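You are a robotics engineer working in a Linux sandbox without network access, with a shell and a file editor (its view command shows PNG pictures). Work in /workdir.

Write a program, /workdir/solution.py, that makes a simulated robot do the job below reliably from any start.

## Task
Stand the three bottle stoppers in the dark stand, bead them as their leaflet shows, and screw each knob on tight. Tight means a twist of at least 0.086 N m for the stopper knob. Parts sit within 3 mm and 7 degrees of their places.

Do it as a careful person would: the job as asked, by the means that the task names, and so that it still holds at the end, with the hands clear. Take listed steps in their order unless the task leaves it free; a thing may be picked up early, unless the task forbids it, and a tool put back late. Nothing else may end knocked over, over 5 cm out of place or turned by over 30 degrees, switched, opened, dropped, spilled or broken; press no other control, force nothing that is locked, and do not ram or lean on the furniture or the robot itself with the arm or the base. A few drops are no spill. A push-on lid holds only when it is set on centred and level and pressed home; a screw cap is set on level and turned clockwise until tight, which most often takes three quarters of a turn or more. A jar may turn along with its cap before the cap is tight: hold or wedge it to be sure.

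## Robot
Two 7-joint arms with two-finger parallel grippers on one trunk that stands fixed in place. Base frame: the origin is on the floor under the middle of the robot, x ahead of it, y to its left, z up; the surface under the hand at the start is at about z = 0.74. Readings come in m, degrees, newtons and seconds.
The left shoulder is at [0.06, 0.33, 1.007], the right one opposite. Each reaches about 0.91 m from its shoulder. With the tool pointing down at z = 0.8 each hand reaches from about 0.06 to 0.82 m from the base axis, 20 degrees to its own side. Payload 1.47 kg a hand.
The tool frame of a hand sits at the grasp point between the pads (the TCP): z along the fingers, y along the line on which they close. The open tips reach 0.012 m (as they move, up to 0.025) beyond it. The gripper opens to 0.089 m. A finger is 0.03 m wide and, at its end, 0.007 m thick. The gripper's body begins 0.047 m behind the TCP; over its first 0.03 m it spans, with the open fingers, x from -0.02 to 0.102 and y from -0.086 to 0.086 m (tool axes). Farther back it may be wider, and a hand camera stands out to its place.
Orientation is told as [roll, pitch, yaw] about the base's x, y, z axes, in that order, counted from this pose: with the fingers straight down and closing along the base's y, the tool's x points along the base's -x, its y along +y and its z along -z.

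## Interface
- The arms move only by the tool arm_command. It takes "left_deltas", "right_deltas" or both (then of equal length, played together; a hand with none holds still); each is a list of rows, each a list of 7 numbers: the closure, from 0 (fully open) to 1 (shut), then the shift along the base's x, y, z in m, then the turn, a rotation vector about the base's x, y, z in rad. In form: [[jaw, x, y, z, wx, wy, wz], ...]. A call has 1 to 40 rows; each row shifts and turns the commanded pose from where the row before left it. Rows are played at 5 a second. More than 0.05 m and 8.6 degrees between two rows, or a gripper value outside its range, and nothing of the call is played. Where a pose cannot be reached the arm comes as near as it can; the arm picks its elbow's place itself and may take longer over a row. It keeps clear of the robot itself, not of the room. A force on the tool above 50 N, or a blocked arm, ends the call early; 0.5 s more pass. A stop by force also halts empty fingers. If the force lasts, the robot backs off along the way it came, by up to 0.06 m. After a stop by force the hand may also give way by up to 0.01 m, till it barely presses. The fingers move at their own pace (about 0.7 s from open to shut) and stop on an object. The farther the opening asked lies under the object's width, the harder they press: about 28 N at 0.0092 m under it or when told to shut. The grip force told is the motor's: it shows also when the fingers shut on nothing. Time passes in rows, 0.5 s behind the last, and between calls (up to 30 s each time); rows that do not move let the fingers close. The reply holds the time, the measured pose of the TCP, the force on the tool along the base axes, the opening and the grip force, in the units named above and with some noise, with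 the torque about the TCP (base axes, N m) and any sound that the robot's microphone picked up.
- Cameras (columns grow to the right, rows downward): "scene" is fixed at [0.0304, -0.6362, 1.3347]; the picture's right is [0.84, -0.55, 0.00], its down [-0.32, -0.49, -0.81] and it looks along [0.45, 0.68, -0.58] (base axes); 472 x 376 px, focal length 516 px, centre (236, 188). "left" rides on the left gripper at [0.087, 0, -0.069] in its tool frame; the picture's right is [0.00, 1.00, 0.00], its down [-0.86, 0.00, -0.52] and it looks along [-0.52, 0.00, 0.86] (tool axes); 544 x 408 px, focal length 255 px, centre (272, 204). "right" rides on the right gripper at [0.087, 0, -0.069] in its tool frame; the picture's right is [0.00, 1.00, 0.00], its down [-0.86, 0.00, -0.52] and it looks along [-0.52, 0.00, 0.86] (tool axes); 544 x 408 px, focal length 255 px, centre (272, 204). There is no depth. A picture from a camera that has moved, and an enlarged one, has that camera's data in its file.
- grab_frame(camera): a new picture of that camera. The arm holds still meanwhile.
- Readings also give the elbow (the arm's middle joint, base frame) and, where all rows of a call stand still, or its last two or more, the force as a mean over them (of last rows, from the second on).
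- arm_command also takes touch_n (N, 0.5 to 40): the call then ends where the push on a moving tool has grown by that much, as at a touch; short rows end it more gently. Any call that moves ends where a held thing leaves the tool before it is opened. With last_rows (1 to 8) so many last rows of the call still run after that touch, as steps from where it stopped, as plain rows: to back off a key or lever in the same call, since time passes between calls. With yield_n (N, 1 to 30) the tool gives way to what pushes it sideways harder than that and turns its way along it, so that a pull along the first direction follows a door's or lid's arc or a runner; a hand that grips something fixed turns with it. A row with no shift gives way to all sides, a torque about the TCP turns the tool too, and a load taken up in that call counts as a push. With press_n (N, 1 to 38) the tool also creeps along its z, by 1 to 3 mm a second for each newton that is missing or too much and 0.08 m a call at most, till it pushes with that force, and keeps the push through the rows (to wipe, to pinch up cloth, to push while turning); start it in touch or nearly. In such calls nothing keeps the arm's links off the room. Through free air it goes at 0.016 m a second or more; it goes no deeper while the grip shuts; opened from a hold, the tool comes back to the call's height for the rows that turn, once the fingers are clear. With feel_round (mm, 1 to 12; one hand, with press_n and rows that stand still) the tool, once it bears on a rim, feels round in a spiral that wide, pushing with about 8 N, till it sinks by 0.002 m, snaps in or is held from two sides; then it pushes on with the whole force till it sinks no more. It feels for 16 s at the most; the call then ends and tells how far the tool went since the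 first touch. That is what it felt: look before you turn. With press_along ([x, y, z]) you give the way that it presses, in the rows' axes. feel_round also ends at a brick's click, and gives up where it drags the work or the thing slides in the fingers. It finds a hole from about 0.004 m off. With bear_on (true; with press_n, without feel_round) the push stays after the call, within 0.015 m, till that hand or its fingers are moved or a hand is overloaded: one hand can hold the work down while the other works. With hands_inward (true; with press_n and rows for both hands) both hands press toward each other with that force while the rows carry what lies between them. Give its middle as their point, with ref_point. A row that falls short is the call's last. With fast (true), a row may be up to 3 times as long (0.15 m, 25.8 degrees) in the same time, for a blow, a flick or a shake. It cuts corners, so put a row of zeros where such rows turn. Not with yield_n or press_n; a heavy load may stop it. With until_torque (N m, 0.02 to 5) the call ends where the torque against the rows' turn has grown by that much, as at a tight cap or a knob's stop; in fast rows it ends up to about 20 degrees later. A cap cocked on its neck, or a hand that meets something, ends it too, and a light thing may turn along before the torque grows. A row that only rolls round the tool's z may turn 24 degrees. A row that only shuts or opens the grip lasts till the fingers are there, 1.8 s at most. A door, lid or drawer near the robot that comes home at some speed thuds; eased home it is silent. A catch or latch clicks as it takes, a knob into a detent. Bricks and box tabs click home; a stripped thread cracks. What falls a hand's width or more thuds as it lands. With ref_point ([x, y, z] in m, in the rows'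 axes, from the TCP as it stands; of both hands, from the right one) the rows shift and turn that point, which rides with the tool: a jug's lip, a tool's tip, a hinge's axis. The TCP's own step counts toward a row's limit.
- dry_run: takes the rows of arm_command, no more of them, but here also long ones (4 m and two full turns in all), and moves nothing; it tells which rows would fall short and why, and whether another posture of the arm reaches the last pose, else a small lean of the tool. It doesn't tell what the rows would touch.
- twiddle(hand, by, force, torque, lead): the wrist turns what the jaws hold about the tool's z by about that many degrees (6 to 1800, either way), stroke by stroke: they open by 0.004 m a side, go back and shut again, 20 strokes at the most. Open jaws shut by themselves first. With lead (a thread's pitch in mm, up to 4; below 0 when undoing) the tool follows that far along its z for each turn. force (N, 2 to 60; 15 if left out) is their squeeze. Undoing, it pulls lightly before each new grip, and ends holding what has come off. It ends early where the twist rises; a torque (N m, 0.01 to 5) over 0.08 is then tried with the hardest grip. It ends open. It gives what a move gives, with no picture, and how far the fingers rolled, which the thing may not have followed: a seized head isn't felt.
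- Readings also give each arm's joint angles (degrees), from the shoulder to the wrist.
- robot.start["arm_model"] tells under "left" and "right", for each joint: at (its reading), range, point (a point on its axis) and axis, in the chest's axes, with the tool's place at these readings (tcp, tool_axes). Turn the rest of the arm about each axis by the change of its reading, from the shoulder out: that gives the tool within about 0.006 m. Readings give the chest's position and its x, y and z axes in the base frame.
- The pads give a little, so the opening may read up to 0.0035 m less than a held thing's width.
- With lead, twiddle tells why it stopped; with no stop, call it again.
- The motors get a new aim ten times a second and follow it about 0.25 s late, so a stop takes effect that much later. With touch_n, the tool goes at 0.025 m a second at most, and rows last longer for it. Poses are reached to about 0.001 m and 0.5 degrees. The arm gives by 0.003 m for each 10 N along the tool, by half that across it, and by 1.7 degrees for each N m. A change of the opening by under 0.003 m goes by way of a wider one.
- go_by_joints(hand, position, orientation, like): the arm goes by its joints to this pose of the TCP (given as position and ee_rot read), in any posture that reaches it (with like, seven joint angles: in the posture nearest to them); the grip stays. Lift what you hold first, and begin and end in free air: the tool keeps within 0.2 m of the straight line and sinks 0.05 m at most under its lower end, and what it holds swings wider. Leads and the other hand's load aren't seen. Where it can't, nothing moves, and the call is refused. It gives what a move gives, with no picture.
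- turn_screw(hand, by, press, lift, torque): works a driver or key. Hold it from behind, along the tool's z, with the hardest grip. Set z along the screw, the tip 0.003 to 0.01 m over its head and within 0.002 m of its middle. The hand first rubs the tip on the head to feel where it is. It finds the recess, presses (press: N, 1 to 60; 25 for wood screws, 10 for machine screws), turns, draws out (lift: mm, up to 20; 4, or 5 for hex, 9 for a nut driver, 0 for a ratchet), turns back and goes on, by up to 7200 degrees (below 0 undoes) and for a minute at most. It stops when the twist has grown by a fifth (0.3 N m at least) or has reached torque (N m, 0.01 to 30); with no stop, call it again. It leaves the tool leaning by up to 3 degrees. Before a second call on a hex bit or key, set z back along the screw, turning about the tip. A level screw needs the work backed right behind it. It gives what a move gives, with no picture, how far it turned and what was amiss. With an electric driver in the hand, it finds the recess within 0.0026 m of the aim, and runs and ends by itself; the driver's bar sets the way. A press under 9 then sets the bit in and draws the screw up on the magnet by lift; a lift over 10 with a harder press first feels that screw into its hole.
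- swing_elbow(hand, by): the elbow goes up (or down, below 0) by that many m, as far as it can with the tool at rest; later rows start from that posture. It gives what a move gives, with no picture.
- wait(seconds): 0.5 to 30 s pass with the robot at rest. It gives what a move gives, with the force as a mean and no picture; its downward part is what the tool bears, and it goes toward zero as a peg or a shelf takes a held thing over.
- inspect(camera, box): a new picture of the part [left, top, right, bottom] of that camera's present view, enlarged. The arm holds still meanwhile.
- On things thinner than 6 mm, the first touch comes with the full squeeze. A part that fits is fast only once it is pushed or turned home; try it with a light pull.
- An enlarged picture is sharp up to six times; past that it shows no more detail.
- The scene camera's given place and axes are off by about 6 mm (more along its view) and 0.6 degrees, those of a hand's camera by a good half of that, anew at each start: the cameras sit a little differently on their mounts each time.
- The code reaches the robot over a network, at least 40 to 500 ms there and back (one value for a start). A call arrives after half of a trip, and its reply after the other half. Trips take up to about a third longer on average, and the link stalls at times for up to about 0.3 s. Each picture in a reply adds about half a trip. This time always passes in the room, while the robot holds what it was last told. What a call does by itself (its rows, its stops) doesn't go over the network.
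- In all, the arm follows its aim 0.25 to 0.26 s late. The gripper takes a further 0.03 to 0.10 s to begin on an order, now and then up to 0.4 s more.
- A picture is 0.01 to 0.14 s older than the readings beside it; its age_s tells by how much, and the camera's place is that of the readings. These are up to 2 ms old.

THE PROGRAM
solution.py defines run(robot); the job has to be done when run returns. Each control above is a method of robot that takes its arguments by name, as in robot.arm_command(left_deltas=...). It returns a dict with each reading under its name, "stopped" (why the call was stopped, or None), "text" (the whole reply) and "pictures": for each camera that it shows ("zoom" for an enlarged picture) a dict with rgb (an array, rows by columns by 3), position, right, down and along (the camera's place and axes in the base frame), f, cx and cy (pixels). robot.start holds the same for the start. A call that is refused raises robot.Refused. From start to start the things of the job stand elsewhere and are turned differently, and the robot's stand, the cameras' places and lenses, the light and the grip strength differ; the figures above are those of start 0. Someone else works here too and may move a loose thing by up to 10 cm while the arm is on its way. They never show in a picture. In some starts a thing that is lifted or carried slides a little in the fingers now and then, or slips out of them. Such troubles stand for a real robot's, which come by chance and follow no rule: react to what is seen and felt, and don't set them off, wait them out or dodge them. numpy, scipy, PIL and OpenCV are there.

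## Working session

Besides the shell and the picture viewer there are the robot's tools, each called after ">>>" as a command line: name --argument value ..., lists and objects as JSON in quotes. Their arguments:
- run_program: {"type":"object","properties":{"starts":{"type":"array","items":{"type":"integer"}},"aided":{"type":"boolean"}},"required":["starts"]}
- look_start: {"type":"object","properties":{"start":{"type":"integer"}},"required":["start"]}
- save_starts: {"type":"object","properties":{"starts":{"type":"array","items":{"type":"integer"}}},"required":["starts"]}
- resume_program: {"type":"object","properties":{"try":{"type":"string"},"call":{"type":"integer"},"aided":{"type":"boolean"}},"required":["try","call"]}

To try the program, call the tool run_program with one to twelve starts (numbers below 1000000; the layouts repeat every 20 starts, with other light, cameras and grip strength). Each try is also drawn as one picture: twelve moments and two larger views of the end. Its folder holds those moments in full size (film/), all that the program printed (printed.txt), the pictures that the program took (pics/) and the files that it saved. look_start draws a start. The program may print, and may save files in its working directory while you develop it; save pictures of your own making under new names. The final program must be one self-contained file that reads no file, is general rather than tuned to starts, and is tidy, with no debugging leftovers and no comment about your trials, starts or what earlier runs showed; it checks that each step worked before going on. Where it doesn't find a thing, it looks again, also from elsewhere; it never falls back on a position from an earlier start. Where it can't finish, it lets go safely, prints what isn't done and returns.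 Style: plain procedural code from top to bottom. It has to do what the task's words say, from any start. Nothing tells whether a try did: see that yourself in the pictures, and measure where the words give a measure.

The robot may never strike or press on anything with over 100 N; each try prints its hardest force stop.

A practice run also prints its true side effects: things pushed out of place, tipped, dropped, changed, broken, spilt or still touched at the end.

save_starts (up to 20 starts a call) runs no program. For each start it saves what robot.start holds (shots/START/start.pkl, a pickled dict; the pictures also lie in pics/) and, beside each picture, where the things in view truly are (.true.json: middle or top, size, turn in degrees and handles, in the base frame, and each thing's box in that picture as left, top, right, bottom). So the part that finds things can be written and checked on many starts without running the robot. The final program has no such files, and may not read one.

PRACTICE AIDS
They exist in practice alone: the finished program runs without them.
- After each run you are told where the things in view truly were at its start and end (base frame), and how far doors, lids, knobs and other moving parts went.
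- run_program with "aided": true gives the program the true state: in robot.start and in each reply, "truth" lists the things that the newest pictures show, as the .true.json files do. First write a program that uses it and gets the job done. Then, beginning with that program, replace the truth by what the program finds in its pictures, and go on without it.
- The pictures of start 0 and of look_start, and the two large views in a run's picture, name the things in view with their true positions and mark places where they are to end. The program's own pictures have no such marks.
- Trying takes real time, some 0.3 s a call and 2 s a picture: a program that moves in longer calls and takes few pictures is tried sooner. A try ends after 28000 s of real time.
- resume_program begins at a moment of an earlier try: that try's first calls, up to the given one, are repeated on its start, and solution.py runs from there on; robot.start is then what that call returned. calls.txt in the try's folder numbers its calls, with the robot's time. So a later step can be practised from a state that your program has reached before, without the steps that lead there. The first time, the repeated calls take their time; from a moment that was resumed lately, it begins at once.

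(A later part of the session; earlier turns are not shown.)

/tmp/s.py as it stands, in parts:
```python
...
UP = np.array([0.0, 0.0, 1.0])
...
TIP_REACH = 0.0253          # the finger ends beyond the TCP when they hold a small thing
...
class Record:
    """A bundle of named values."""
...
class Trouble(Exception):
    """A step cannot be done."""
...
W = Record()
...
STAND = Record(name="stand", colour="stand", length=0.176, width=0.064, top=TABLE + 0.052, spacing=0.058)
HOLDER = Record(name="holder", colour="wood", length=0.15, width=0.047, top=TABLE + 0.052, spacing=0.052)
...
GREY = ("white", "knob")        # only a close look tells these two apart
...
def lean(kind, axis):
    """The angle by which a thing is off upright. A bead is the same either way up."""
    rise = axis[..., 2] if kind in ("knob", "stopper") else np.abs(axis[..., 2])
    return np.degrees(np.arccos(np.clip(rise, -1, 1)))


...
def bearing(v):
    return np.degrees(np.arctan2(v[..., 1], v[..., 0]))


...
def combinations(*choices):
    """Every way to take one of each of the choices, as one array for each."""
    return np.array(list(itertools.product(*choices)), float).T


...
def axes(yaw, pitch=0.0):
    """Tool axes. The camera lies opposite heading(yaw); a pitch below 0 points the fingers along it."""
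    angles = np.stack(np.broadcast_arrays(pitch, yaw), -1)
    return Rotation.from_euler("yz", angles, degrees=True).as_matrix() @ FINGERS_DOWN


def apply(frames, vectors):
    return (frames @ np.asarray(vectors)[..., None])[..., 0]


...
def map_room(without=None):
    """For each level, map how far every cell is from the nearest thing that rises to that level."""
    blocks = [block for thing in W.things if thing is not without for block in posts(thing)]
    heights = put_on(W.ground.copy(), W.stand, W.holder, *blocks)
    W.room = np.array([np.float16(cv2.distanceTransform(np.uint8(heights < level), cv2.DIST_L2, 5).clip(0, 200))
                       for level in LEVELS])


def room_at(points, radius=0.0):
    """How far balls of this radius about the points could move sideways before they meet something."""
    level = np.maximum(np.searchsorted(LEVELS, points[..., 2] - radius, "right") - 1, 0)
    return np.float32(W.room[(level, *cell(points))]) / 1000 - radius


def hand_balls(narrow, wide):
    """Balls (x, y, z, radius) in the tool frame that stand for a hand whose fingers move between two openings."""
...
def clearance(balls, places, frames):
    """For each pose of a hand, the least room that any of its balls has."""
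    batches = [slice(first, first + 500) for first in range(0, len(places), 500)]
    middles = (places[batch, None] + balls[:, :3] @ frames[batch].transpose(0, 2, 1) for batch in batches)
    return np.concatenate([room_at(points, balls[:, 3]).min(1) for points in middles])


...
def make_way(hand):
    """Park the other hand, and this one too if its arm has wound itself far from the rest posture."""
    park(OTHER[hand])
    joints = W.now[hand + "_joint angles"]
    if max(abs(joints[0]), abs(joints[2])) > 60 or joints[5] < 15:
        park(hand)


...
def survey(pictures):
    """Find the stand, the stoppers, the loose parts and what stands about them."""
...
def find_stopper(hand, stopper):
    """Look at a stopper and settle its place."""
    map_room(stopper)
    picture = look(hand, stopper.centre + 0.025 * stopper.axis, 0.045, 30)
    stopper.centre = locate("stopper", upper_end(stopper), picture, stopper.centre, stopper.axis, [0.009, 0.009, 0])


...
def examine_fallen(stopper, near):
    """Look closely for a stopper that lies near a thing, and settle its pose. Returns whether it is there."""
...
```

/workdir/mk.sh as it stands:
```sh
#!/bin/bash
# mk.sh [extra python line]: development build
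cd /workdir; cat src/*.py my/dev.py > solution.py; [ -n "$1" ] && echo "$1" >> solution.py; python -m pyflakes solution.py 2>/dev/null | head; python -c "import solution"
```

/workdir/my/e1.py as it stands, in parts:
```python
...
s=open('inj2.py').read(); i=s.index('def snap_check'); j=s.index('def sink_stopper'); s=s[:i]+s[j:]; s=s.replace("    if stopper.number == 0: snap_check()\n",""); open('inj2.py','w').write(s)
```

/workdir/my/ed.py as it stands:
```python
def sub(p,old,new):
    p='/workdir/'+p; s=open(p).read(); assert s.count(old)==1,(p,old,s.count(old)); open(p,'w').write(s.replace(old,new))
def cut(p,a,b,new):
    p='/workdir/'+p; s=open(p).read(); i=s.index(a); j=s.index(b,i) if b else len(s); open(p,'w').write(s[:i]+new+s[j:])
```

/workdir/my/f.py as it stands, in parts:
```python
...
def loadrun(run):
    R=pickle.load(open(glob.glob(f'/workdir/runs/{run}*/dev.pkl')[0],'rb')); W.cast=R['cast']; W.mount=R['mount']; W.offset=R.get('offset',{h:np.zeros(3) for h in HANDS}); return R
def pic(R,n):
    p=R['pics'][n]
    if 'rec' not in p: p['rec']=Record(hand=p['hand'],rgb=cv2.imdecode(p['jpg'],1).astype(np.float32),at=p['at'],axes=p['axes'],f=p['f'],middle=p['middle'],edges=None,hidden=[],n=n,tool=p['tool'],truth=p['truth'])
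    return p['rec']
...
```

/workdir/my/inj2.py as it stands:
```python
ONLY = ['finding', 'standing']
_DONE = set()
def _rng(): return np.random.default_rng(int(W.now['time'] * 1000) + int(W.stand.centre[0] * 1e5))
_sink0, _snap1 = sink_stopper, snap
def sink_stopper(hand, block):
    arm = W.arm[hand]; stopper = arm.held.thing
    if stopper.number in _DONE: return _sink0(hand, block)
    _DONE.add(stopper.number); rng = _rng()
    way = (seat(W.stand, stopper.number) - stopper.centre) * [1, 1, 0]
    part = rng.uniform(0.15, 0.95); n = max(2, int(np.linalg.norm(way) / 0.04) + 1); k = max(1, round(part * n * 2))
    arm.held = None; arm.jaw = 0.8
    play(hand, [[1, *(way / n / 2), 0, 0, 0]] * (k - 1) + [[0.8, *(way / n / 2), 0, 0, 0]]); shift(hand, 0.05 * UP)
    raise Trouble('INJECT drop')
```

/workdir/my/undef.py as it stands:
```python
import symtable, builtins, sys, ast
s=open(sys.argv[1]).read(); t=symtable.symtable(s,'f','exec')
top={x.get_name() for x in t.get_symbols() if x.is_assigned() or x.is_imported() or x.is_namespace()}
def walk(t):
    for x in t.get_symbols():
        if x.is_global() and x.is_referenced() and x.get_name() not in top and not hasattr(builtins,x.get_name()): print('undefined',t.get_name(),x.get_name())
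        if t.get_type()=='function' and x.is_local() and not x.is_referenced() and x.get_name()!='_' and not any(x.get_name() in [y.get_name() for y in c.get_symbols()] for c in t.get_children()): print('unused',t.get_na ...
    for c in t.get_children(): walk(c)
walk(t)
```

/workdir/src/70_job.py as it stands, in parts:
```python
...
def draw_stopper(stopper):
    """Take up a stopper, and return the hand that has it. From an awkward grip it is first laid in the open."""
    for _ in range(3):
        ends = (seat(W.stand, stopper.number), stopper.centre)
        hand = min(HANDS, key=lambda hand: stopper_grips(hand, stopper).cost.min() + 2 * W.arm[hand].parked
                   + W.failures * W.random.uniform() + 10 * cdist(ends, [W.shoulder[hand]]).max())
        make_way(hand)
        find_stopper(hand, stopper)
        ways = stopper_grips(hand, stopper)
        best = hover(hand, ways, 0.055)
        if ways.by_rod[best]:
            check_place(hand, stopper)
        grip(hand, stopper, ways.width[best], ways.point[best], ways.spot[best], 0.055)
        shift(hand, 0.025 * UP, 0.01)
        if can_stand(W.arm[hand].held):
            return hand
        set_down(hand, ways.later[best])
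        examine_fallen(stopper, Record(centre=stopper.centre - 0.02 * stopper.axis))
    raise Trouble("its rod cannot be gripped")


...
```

View /workdir/my/a.png

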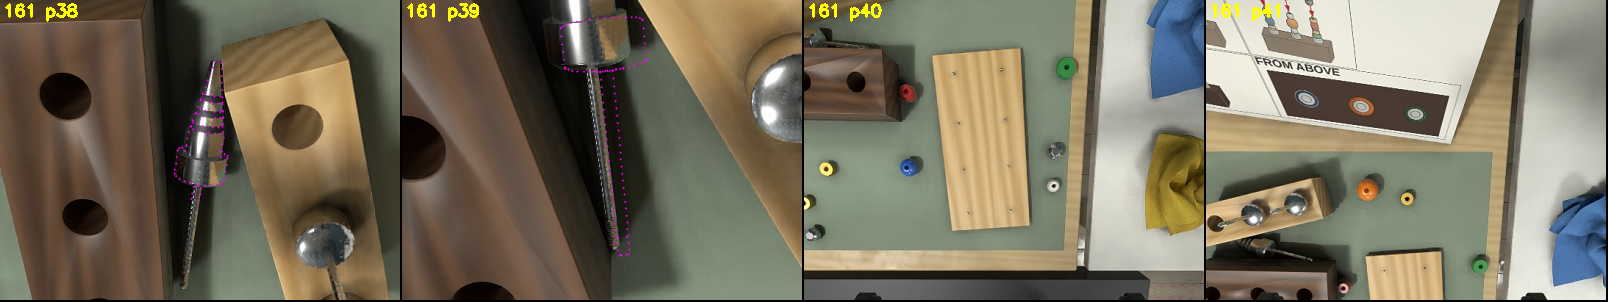

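```bash
cd /workdir/my && cat > n20.py <<'EOF'
from n17 import *
W.failures=1
R=loadrun('043_start161'); number=0
for f in [f for f in R['fits'] if f['who']=='<genexpr>' and f['score']>0.07]:
    ov=[i for i in range(f['pics'][0]) if R['pics'][i]['at'][2]>1.12][-16:-8]
    W.stand, W.holder = Record(**vars(STAND), yaw=90), Record(**vars(HOLDER), yaw=90)
    W.stoppers=[Record(kind="stopper", number=n, axis=UP, beads=[], placed=n<number, capped=False) for n in range(3)]
    survey([pic(R,i) for i in ov]); s=W.stoppers[number]; s.centre,s.axis=f['centre']+0.02*f['axis'],f['axis']
    spine = s.centre + np.outer(np.linspace(-0.06, 0.06, 25), s.axis)
    W.things = [t for t in W.things if t.kind not in GREY or cdist([t.centre[:2]], spine[:, :2]).min() > 0.011]
    print(s.centre*1000,W.stand.centre*1000,W.stand.yaw,W.holder.centre*1000,W.holder.yaw,[(t.kind,round(float(t.score),2),t.centre*1000) for t in W.things if t.kind!='stopper' and cdist([t.centre[:2]],spine[:,:2]).min()<0.05])
    map_room(s)
    for gap in (0.005,0.0026):
        turn,p,aside=combinations((-90,90),range(-20,31,10),np.arange(-12,13,2)/1000); fr=axes(bearing(s.axis)+turn,p); pl=s.centre-0.0095*s.axis-apply(fr,np.c_[aside,0*aside,0*aside+TIP_REACH+0.0072]); b=hand_balls(0,0.013+2*gap)
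        cl=clearance(b,pl,fr)
        for k in np.argsort(-cl)[:3]: r=room_at(pl[k]+b[:,:3]@fr[k].T,b[:,3]); print('  ',gap,turn[k],p[k],aside[k],'%.1f'%(cl[k]*1000),b[r.argmin()]*1000)
EOF
python n20.py
```

```text
[453.63 -48.97 754.84] [403. -43. 792.] 89 [507. -53. 792.] 103 []
   0.005 -90.0 20.0 0.01 0.0 [-15.    0.   25.3   0. ]
   0.005 -90.0 20.0 -0.008 0.0 [-15.   18.5   0.    0. ]
   0.005 -90.0 20.0 -0.012 0.0 [-15.   18.5  -8.    0. ]
   0.0026 -90.0 20.0 0.01 0.0 [-15.    0.   25.3   0. ]
   0.0026 -90.0 20.0 -0.008 0.0 [-15.   16.1   0.    0. ]
   0.0026 -90.0 20.0 -0.012 0.0 [ 10.  -16.1  25.3   0. ]
[453.66 -48.91 754.68] [404. -43. 792.] 89 [507. -53. 792.] 103 []
   0.005 -90.0 20.0 0.01 0.0 [-15.    0.   25.3   0. ]
   0.005 -90.0 20.0 -0.008 0.0 [-15.   0.  -8.   0.]
   0.005 -90.0 20.0 -0.012 0.0 [-15.   18.5  -8.    0. ]
   0.0026 -90.0 20.0 0.01 0.0 [-15.    0.   25.3   0. ]
   0.0026 -90.0 20.0 -0.008 0.0 [-15.   0.  -8.   0.]
   0.0026 -90.0 20.0 -0.012 0.0 [-15.   16.1  -8.    0. ]
[453.73 -48.78 755.32] [403. -42. 792.] 89 [506. -53. 792.] 102 []
   0.005 -90.0 20.0 0.01 0.0 [-15.    0.   25.3   0. ]
   0.005 -90.0 20.0 -0.008 0.0 [-15.   18.5   0.    0. ]
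   0.005 -90.0 20.0 -0.01 0.0 [-15.   18.5  -8.    0. ]
   0.0026 -90.0 20.0 0.01 0.0 [-15.    0.   25.3   0. ]
   0.0026 -90.0 20.0 -0.008 0.0 [-15.   16.1   0.    0. ]
   0.0026 -90.0 20.0 -0.01 0.0 [-15.   16.1  -8.    0. ]
[453.82 -49.25 755.63] [403. -43. 792.] 89 [506. -53. 792.] 102 []
   0.005 -90.0 20.0 0.008 0.0 [-15.    0.   25.3   0. ]
   0.005 -90.0 20.0 0.01 0.0 [-15.    0.   25.3   0. ]
   0.005 -90.0 20.0 -0.01 0.0 [-15.   18.5  -8.    0. ]
   0.0026 -90.0 20.0 0.008 0.0 [-15.    0.   25.3   0. ]
   0.0026 -90.0 20.0 0.01 0.0 [-15.    0.   25.3   0. ]
   0.0026 -90.0 20.0 -0.01 0.0 [-15.   16.1  -8.    0. ]
```

```bash
cd /workdir/my && sed -i 's/range(-20,31,10),np.arange(-12,13,2)/range(-20,31,5),np.arange(-9,10,3)/; s/for k in np.argsort(-cl)\[:3\]:/for k in [*np.argsort(-cl)[:2],*np.flatnonzero((abs(aside)==0.003)\&(p>=0)\&(p<=10)\&(gap<0.003))]:/' n20.py && python n20.py | head -18
```

```text
[453.63 -48.97 754.84] [403. -43. 792.] 89 [507. -53. 792.] 103 []
   0.005 -90.0 20.0 0.0 0.0 [-15.   0.   9.   0.]
   0.005 -90.0 20.0 -0.009 0.0 [-15.   18.5   0.    0. ]
   0.0026 -90.0 20.0 0.0 0.0 [-15.   0.   9.   0.]
   0.0026 -90.0 20.0 -0.009 0.0 [-15.   16.1  -8.    0. ]
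   0.0026 -90.0 0.0 -0.003 -23.0 [ 45.   8. -88.  23.]
   0.0026 -90.0 0.0 0.003 -19.0 [ 45.   8. -88.  23.]
   0.0026 -90.0 5.0 -0.003 -23.0 [ 67.   8. -88.  23.]
   0.0026 -90.0 5.0 0.003 -23.0 [ 67.   8. -88.  23.]
   0.0026 -90.0 10.0 -0.003 -23.0 [ 67.   8. -88.  23.]
   0.0026 -90.0 10.0 0.003 -19.0 [ 67.   8. -88.  23.]
   0.0026 90.0 0.0 -0.003 -8.0 [-43.  -9. -90.  14.]
   0.0026 90.0 0.0 0.003 -13.0 [-43.  -9. -90.  14.]
   0.0026 90.0 5.0 -0.003 -14.0 [-43.  -9. -90.  14.]
   0.0026 90.0 5.0 0.003 -14.0 [-43.  -9. -90.  14.]
   0.0026 90.0 10.0 -0.003 -13.0 [ -12.  -12. -105.   27.]
   0.0026 90.0 10.0 0.003 -18.4 [ -12.  -12. -105.   27.]
[453.66 -48.91 754.68] [404. -43. 792.] 89 [507. -53. 792.] 103 []
```

```bash
cd /workdir/my && cat > e1.py <<'EOF'
from ed import *
sub('src/70_job.py','''        make_way(hand)
        find_stopper(hand, stopper)
''','''        make_way(hand)
        if lean("stopper", stopper.axis) < 7:
            find_stopper(hand, stopper)
''')
sub('src/70_job.py','''        examine_fallen(stopper, Record(centre=stopper.centre - 0.02 * stopper.axis))
''','''        if not examine_fallen(stopper, Record(centre=stopper.centre - 0.02 * stopper.axis)):
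            raise Trouble("it is not where it was laid")
''')
s=open('inj2.py').read().replace("'standing']","'standing', 'blue']").replace("    if stopper.number in _DONE:","    if stopper.number == 2 and block is W.stand and W.stand.centre[0] > 0.47: raise Trouble('INJECT give up')\n    if stopper.number in _DONE or stopper.number == 2:")
s+='''_over0 = over_rod
def over_rod(hand, stopper, wish=None):
    if 'bead' in _DONE: return _over0(hand, stopper, wish)
    _DONE.add('bead'); raise Trouble('INJECT while holding')
'''
open('inj5.py','w').write(s)
EOF
python e1.py; cd ..; cat src/*.py > /tmp/s.py; awk 'length>120' /tmp/s.py; python my/undef.py /tmp/s.py | grep -v unused | head; ./mk.sh "$(cat my/inj5.py)"; sed -n 1,100p src/70_job.py
```

```text
# ---------------------------------------------------------------- the steps of the job

def stopper_grips(hand, stopper):
    """The ways in which a hand might grip a stopper, as arrays, with their costs.

    It is gripped by the rod. A lying one whose rod has no room can be pinched between the faces of its head.
    """
    tipped, course, rod = lean("stopper", stopper.axis), bearing(stopper.axis), (0.031, 0.041, 0.051)
    families = [(0.0038, range(0, 360, 10), (0, 10, 20), rod, [0.01])]
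    if tipped >= 7:
        families = [(0.0038, [course], tipped - np.arange(20, 111, 5), rod, (0.01, 0.0045))]
    if tipped >= 65:
        families.append((0.013, (course - 90, course + 90), range(-20, 31, 10), [-0.0095], [-0.0072]))
    map_room(stopper)
    found = []
    for (width, *choices), gap in itertools.product(families, (0.005, 0.0026)):
        yaw, pitch, along, deep, aside = combinations(*choices, (0, -0.008, 0.008))
        frames, spot, point = axes(yaw, pitch), np.outer(along, stopper.axis), np.c_[aside, 0 * aside, TIP_REACH - deep]
        place = stopper.centre + spot - apply(frames, point)
        cost = crowding(clearance(hand_balls(0, width + 2 * gap), place, frames), 0.01) + 0.011 / gap
        cost += strain(hand, place + 0.085 * UP, yaw, pitch) + 400 * (along + np.abs(aside) - deep)
        by_rod, slant = along > 0, tipped - pitch
        cost += np.where(by_rod, 0.2 * np.abs(slant) + 6 * (slant > FLATTEST), 34 + 0.1 * np.abs(pitch))
        later = np.where(by_rod, LYING - slant, pitch)
        found.append((*np.broadcast_arrays(cost, yaw, pitch, later, width, gap, by_rod), place, spot, point))
    return columns("cost yaw pitch later width gap by_rod place spot point", found)


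def can_stand(held):
    """Whether what a hand holds is a stopper, gripped so that it can be stood in a hole."""
    return held.thing.kind == "stopper" and lean("stopper", -held.axis) < FLATTEST


def draw_stopper(stopper):
    """Take up a stopper, and return the hand that has it. From an awkward grip it is first laid in the open."""
    for _ in range(3):
        ends = (seat(W.stand, stopper.number), stopper.centre)
        hand = min(HANDS, key=lambda hand: stopper_grips(hand, stopper).cost.min() + 2 * W.arm[hand].parked
                   + W.failures * W.random.uniform() + 10 * cdist(ends, [W.shoulder[hand]]).max())
        make_way(hand)
        if lean("stopper", stopper.axis) < 7:
            find_stopper(hand, stopper)
        ways = stopper_grips(hand, stopper)
        best = hover(hand, ways, 0.055)
        if ways.by_rod[best]:
            check_place(hand, stopper)
        grip(hand, stopper, ways.width[best], ways.point[best], ways.spot[best], 0.055)
        shift(hand, 0.025 * UP, 0.01)
        if can_stand(W.arm[hand].held):
            return hand
        set_down(hand, ways.later[best])
        if not examine_fallen(stopper, Record(centre=stopper.centre - 0.02 * stopper.axis)):
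            raise Trouble("it is not where it was laid")
    raise Trouble("its rod cannot be gripped")


def refit_held_stopper(hand, picture):
    """See how far the held stopper has slid along its rod and swung between the pads. In doubt, it has not."""
    arm, held = W.arm[hand], W.arm[hand].held
    place, frame = tool(hand)
    pivot, slack = place + frame @ held.point, np.array([0.002, 0.001, 0.021])
    unmoved = Record(centre=place + frame @ held.centre, axis=frame @ held.axis)
    found = [best_on_grid(CONE_AND_HEAD, [picture], pivot + 0.05 * swung[:, 2], -swung[:, 2], slack, swung, 0)
             for swung in axes(arm.yaw, np.arange(-45, 46, 1.5))]
    found = [fit(CONE_AND_HEAD, [picture], pose.centre, [pose.axis], [0.001, 0.001, 0.002], [0, 2, 0], axes(arm.yaw))
             for pose in [unmoved, *by_score(found)[:5]]]
    found[0].score *= 1.2
    seen = by_score(found)[0]
    if seen.score > SURE["stopper"] / 4:
        held.centre, held.axis = (seen.centre - place) @ frame, seen.axis @ frame


def over_hole(hand, home):
    """Hold the stopper upright above its home, however it has shifted in the fingers. Returns a picture of both."""
    held, yaws = W.arm[hand].held, np.arange(0, 360, 10)
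    for _ in range(3):
        pitch, centre = np.degrees(np.arctan2(held.axis[0], -held.axis[2])), held.centre
        frames = axes(yaws, pitch)
        places = home - frames @ held.centre
        cost = crowding(clearance(hand_balls(0, 0.014), places, frames), 0.015)
        go_to_best(hand, cost, places, yaws, pitch, -0.075 * UP)
        picture = snap_at(hand, [home, home + 0.05 * UP], 0.04)
        refit_held_stopper(hand, picture)
        if np.linalg.norm(held.centre - centre) < 0.007 and lean("stopper", tool(hand)[1] @ held.axis) < 6:
            break
    return picture


def sink_stopper(hand, block):
    """Stand the held stopper in its hole of the stand or the holder."""
    held = W.arm[hand].held
    stopper = held.thing
    home = seat(block, stopper.number)
    picture = over_hole(hand, home)
    mouth = locate("hole", HOLE, picture, at_height(home, block.top - 0.0008), UP, [0.007, 0.007, 0])
    settle(hand, mouth + 0.009 * UP, held.centre - 0.059 * held.axis)
    shift(hand, -0.045 * UP, 0.005, touch_n=5) or shift(hand, -0.014 * UP, 0.0015, touch_n=4)
    place, frame = tool(hand)
```

>>> run_program --starts '[162,164,168]' --aided true

```text
start 162: the program ran to its end; ended at 718 s after 421 calls; force stops 0; side effects: stopper is still touched; picture: runs/044_start162/film.png
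truly, at the start (base frame, m): dark stopper stand middle [0.5, 0.049, 0.766], turned -92.0 degrees; bottle stopper middle [0.652, 0.122, 0.807], turned -88.0 degrees; gold disc bead middle [0.581, 0.33, 0.745], turned -61.0 degrees; blue ball bead middle [0.393, -0.169, 0.759], turned 152.0 degrees; gold disc bead middle [0.427, 0.01, 0.745], turned 37.0 degrees; white ball bead middle [0.326, 0.03, 0.747], turned 65.0 degrees; bottle stopper middle [0.654, 0.07, 0.807], turned -88.0 degrees; white ball bead middle [0.286, 0.027, 0.747], turned 148.0 degrees; orange ball bead middle [0.653, -0.067, 0.753], turned -97.0 degrees; white ball bead middle [0.45, 0.339, 0.747], turned -123.0 degrees; bottle stopper middle [0.656, 0.018, 0.807], turned -88.0 degrees; green ring bead middle [0.463, -0.185, 0.755], turned -21.0 degrees; gold disc bead middle [0.431, 0.21, 0.754], turned -101.0 degrees; red barrel bead middle [0.424, 0.134, 0.751], turned 166.0 degrees; gold disc bead middle [0.359, 0.081, 0.745], turned 84.0 degrees; stopper knob middle [0.401, 0.074, 0.748], turned -142.0 degrees
truly, at the end (base frame, m): dark stopper stand middle [0.498, 0.049, 0.766], turned -92.0 degrees; bottle stopper middle [0.499, 0.106, 0.807], turned 51.0 degrees; gold disc bead middle [0.581, 0.33, 0.745], turned -61.0 degrees; blue ball bead middle [0.393, -0.169, 0.759], turned 152.0 degrees; gold disc bead middle [0.427, 0.01, 0.745], turned 37.0 degrees; white ball bead middle [0.326, 0.03, 0.747], turned 65.0 degrees; bottle stopper middle [0.497, 0.049, 0.807], turned 69.0 degrees; white ball bead middle [0.286, 0.027, 0.747], turned 148.0 degrees; orange ball bead middle [0.653, -0.067, 0.753], turned -97.0 degrees; white ball bead middle [0.45, 0.339, 0.747], turned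 -123.0 degrees; bottle stopper middle [0.324, 0.42, 1.052], turned -46.0 degrees; green ring bead middle [0.463, -0.185, 0.755], turned -21.0 degrees; gold disc bead middle [0.431, 0.21, 0.754], turned -101.0 degrees; red barrel bead middle [0.424, 0.134, 0.751], turned 166.0 degrees; gold disc bead middle [0.359, 0.081, 0.745], turned 84.0 degrees; stopper knob middle [0.401, 0.074, 0.748], turned -142.0 degrees
standing stopper 1: INJECT drop
standing stopper 2: INJECT drop
standing stopper 3: INJECT give up
standing stopper 3: INJECT give up
standing stopper 3: INJECT give up
standing stopper 3: INJECT give up
standing stopper 3: INJECT give up
Not done: standing stopper 3, gold bead on stopper 1, white bead on stopper 2, green bead on stopper 3, blue bead on stopper 1, orange bead on stopper 2, gold bead on stopper 3, gold bead on stopper 1, white bead on stopper 2, red bead on stopper 3, white bead on stopper 1, gold bead on stopper 3, knob on stopper 1, knob on stopper 2, knob on stopper 3
time 717.4 calls 421 real 1120 MB 350

start 164: the program ran to its end; ended at 810 s after 469 calls; force stops 0; side effects: none; picture: runs/044_start164/film.png
truly, at the start (base frame, m): dark stopper stand middle [0.38, 0.034, 0.766], turned 91.0 degrees; bottle stopper middle [0.495, 0.115, 0.807], turned -87.0 degrees; gold disc bead middle [0.416, 0.218, 0.754], turned -172.0 degrees; blue ball bead middle [0.525, -0.094, 0.75], turned -122.0 degrees; gold disc bead middle [0.256, 0.246, 0.745], turned 83.0 degrees; white ball bead middle [0.467, -0.123, 0.756], turned -48.0 degrees; bottle stopper middle [0.497, 0.063, 0.807], turned -87.0 degrees; white ball bead middle [0.221, -0.105, 0.747], turned 175.0 degrees; orange ball bead middle [0.568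, -0.211, 0.753], turned -84.0 degrees; white ball bead middle [0.436, 0.182, 0.756], turned 56.0 degrees; bottle stopper middle [0.5, 0.011, 0.807], turned -87.0 degrees; green ring bead middle [0.308, 0.027, 0.746], turned 43.0 degrees; gold disc bead middle [0.257, 0.032, 0.745], turned 158.0 degrees; red barrel bead middle [0.235, -0.064, 0.751], turned 56.0 degrees; gold disc bead middle [0.413, -0.103, 0.754], turned 97.0 degrees; stopper knob middle [0.293, -0.022, 0.748], turned 153.0 degrees
truly, at the end (base frame, m): dark stopper stand middle [0.377, 0.033, 0.766], turned 91.0 degrees; bottle stopper middle [0.376, 0.09, 0.807], turned -149.0 degrees; gold disc bead middle [0.416, 0.218, 0.754], turned -172.0 degrees; blue ball bead middle [0.376, 0.091, 0.816], turned -82.0 degrees; gold disc bead middle [0.256, 0.246, 0.745], turned 83.0 degrees; white ball bead middle [0.467, -0.123, 0.756], turned -48.0 degrees; bottle stopper middle [0.378, 0.033, 0.807], turned -44.0 degrees; white ball bead middle [0.221, -0.105, 0.747], turned 175.0 degrees; orange ball bead middle [0.568, -0.211, 0.753], turned -84.0 degrees; white ball bead middle [0.436, 0.182, 0.756], turned 56.0 degrees; bottle stopper middle [0.379, -0.025, 0.807], turned -86.0 degrees; green ring bead middle [0.308, 0.027, 0.746], turned 43.0 degrees; gold disc bead middle [0.257, 0.032, 0.745], turned 158.0 degrees; red barrel bead middle [0.235, -0.064, 0.751], turned 56.0 degrees; gold disc bead middle [0.413, -0.103, 0.754], turned 97.0 degrees; stopper knob middle [0.293, -0.022, 0.748], turned 153.0 degrees
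standing stopper 1: INJECT drop
standing stopper 2: INJECT drop
blue bead on stopper 1: INJECT while holding
time 810.0 calls 469 real 1164 MB 350

start 168: the program ran to its end; ended at 916 s after 486 calls; force stops 0; side effects: none; picture: runs/044_start168/film.png
truly, at the start (base frame, m): dark stopper stand middle [0.45, 0.059, 0.766], turned -91.0 degrees; bottle stopper middle [0.55, 0.114, 0.807], turned -73.0 degrees; gold disc bead middle [0.26, 0.245, 0.745], turned 96.0 degrees; blue ball bead middle [0.508, -0.203, 0.75], turned -163.0 degrees; gold disc bead middle [0.635, 0.238, 0.745], turned -137.0 degrees; white ball bead middle [0.33, 0.027, 0.747], turned 39.0 degrees; bottle stopper middle [0.566, 0.064, 0.807], turned -73.0 degrees; white ball bead middle [0.283, 0.041, 0.747], turned -72.0 degrees; orange ball bead middle [0.434, -0.203, 0.753], turned -68.0 degrees; white ball bead middle [0.259, 0.208, 0.747], turned -73.0 degrees; bottle stopper middle [0.581, 0.015, 0.807], turned -73.0 degrees; green ring bead middle [0.307, -0.099, 0.746], turned 70.0 degrees; gold disc bead middle [0.358, 0.349, 0.745], turned -129.0 degrees; red barrel bead middle [0.368, 0.104, 0.751], turned 102.0 degrees; gold disc bead middle [0.658, -0.078, 0.745], turned 16.0 degrees; stopper knob middle [0.602, -0.097, 0.749], turned -82.0 degrees
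truly, at the end (base frame, m): dark stopper stand middle [0.448, 0.059, 0.766], turned -91.0 degrees; bottle stopper middle [0.449, 0.116, 0.807], turned -82.0 degrees; gold disc bead middle [0.26, 0.245, 0.745], turned 96.0 degrees; blue ball bead middle [0.449, 0.116, 0.816], turned -120.0 degrees; gold disc bead middle [0.635, 0.238, 0.745], turned -137.0 degrees; white ball bead middle [0.33, 0.027, 0.747], turned 39.0 degrees; bottle stopper middle [0.448, 0.059, 0.807], turned -73.0 degrees; white ball bead middle [0.283, 0.041, 0.747], turned -72.0 degrees; orange ball bead middle [0.434, -0.203, 0.753], turned -68.0 degrees; white ball bead middle [0.259, 0.208, 0.747], turned -73.0 degrees; bottle stopper middle [0.447, 0.0, 0.807], turned -75.0 degrees; green ring bead middle [0.307, -0.099, 0.746], turned 70.0 degrees; gold disc bead middle [0.358, 0.349, 0.745], turned -129.0 degrees; red barrel bead middle [0.368, 0.104, 0.751], turned 102.0 degrees; gold disc bead middle [0.658, -0.078, 0.745], turned 16.0 degrees; stopper knob middle [0.602, -0.097, 0.749], turned -82.0 degrees
standing stopper 1: INJECT drop
standing stopper 2: INJECT drop
blue bead on stopper 1: INJECT while holding
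time 914.9 calls 486 real 1316 MB 342
```

```bash
cd /workdir && echo "letting-go entries: $(grep -c 'letting go' runs/044_start162/log.txt)"; cat > my/inj6.py <<'EOF'
_sink0 = sink_stopper
def sink_stopper(hand, block):
    if block is W.stand: raise Trouble('INJECT give up')
    return _sink0(hand, block)
EOF
./mk.sh "$(cat my/inj6.py)"
```

```text
letting-go entries: 0
```

>>> run_program --starts '[162]' --aided true

```text
start 162: the program ran to its end; ended at 295 s after 169 calls; force stops 0; side effects: none; picture: runs/045_start162/film.png
truly, at the start (base frame, m): dark stopper stand middle [0.5, 0.049, 0.766], turned -92.0 degrees; bottle stopper middle [0.652, 0.122, 0.807], turned -88.0 degrees; gold disc bead middle [0.581, 0.33, 0.745], turned -61.0 degrees; blue ball bead middle [0.393, -0.169, 0.759], turned 152.0 degrees; gold disc bead middle [0.427, 0.01, 0.745], turned 37.0 degrees; white ball bead middle [0.326, 0.03, 0.747], turned 65.0 degrees; bottle stopper middle [0.654, 0.07, 0.807], turned -88.0 degrees; white ball bead middle [0.286, 0.027, 0.747], turned 148.0 degrees; orange ball bead middle [0.653, -0.067, 0.753], turned -97.0 degrees; white ball bead middle [0.45, 0.339, 0.747], turned -123.0 degrees; bottle stopper middle [0.656, 0.018, 0.807], turned -88.0 degrees; green ring bead middle [0.463, -0.185, 0.755], turned -21.0 degrees; gold disc bead middle [0.431, 0.21, 0.754], turned -101.0 degrees; red barrel bead middle [0.424, 0.134, 0.751], turned 166.0 degrees; gold disc bead middle [0.359, 0.081, 0.745], turned 84.0 degrees; stopper knob middle [0.401, 0.074, 0.748], turned -142.0 degrees
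truly, at the end (base frame, m): dark stopper stand middle [0.5, 0.049, 0.766], turned -92.0 degrees; bottle stopper middle [0.652, 0.122, 0.807], turned -175.0 degrees; gold disc bead middle [0.581, 0.33, 0.745], turned -61.0 degrees; blue ball bead middle [0.393, -0.169, 0.759], turned 152.0 degrees; gold disc bead middle [0.427, 0.01, 0.745], turned 37.0 degrees; white ball bead middle [0.326, 0.03, 0.747], turned 65.0 degrees; bottle stopper middle [0.654, 0.07, 0.807], turned -88.0 degrees; white ball bead middle [0.286, 0.027, 0.747], turned 148.0 degrees; orange ball bead middle [0.653, -0.067, 0.753], turned -97.0 degrees; white ball bead middle [0.45, 0.339, 0.747], turned -123.0 degrees; bottle stopper middle [0.656, 0.018, 0.807], turned -88.0 degrees; green ring bead middle [0.463, -0.185, 0.755], turned -21.0 degrees; gold disc bead middle [0.431, 0.21, 0.754], turned -101.0 degrees; red barrel bead middle [0.424, 0.134, 0.751], turned 166.0 degrees; gold disc bead middle [0.359, 0.081, 0.745], turned 84.0 degrees; stopper knob middle [0.401, 0.074, 0.748], turned -142.0 degrees
standing stopper 1: INJECT give up
standing stopper 1: INJECT give up
standing stopper 1: INJECT give up
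standing stopper 1: INJECT give up
standing stopper 1: INJECT give up
Not done: standing stopper 1, standing stopper 2, standing stopper 3, gold bead on stopper 1, white bead on stopper 2, green bead on stopper 3, blue bead on stopper 1, orange bead on stopper 2, gold bead on stopper 3, gold bead on stopper 1, white bead on stopper 2, red bead on stopper 3, white bead on stopper 1, gold bead on stopper 3, knob on stopper 1, knob on stopper 2, knob on stopper 3
time 294.5 calls 169 real 506 MB 335
```

```bash
cd /workdir && cat src/*.py > solution.py && python -c "import solution" && wc -l solution.py && awk 'length>120' solution.py; python my/undef.py solution.py | grep -v unused; grep -n "INJECT\|truth\|open(\|pickle" solution.py; python - <<'EOF'
import re
s=open('/workdir/solution.py').read()
print([n for n in re.findall(r'^def (\w+)',s,re.M)+re.findall(r'\b[A-Z_]{3,}\b',s) if len(re.findall(r'\b'+n+r'\b',s))<2])
EOF
cp solution.py my/final_b.py
```

```text
1667 solution.py
['run', 'INTER_LINEAR', 'MORPH_ELLIPSE', 'MORPH_OPEN']
```

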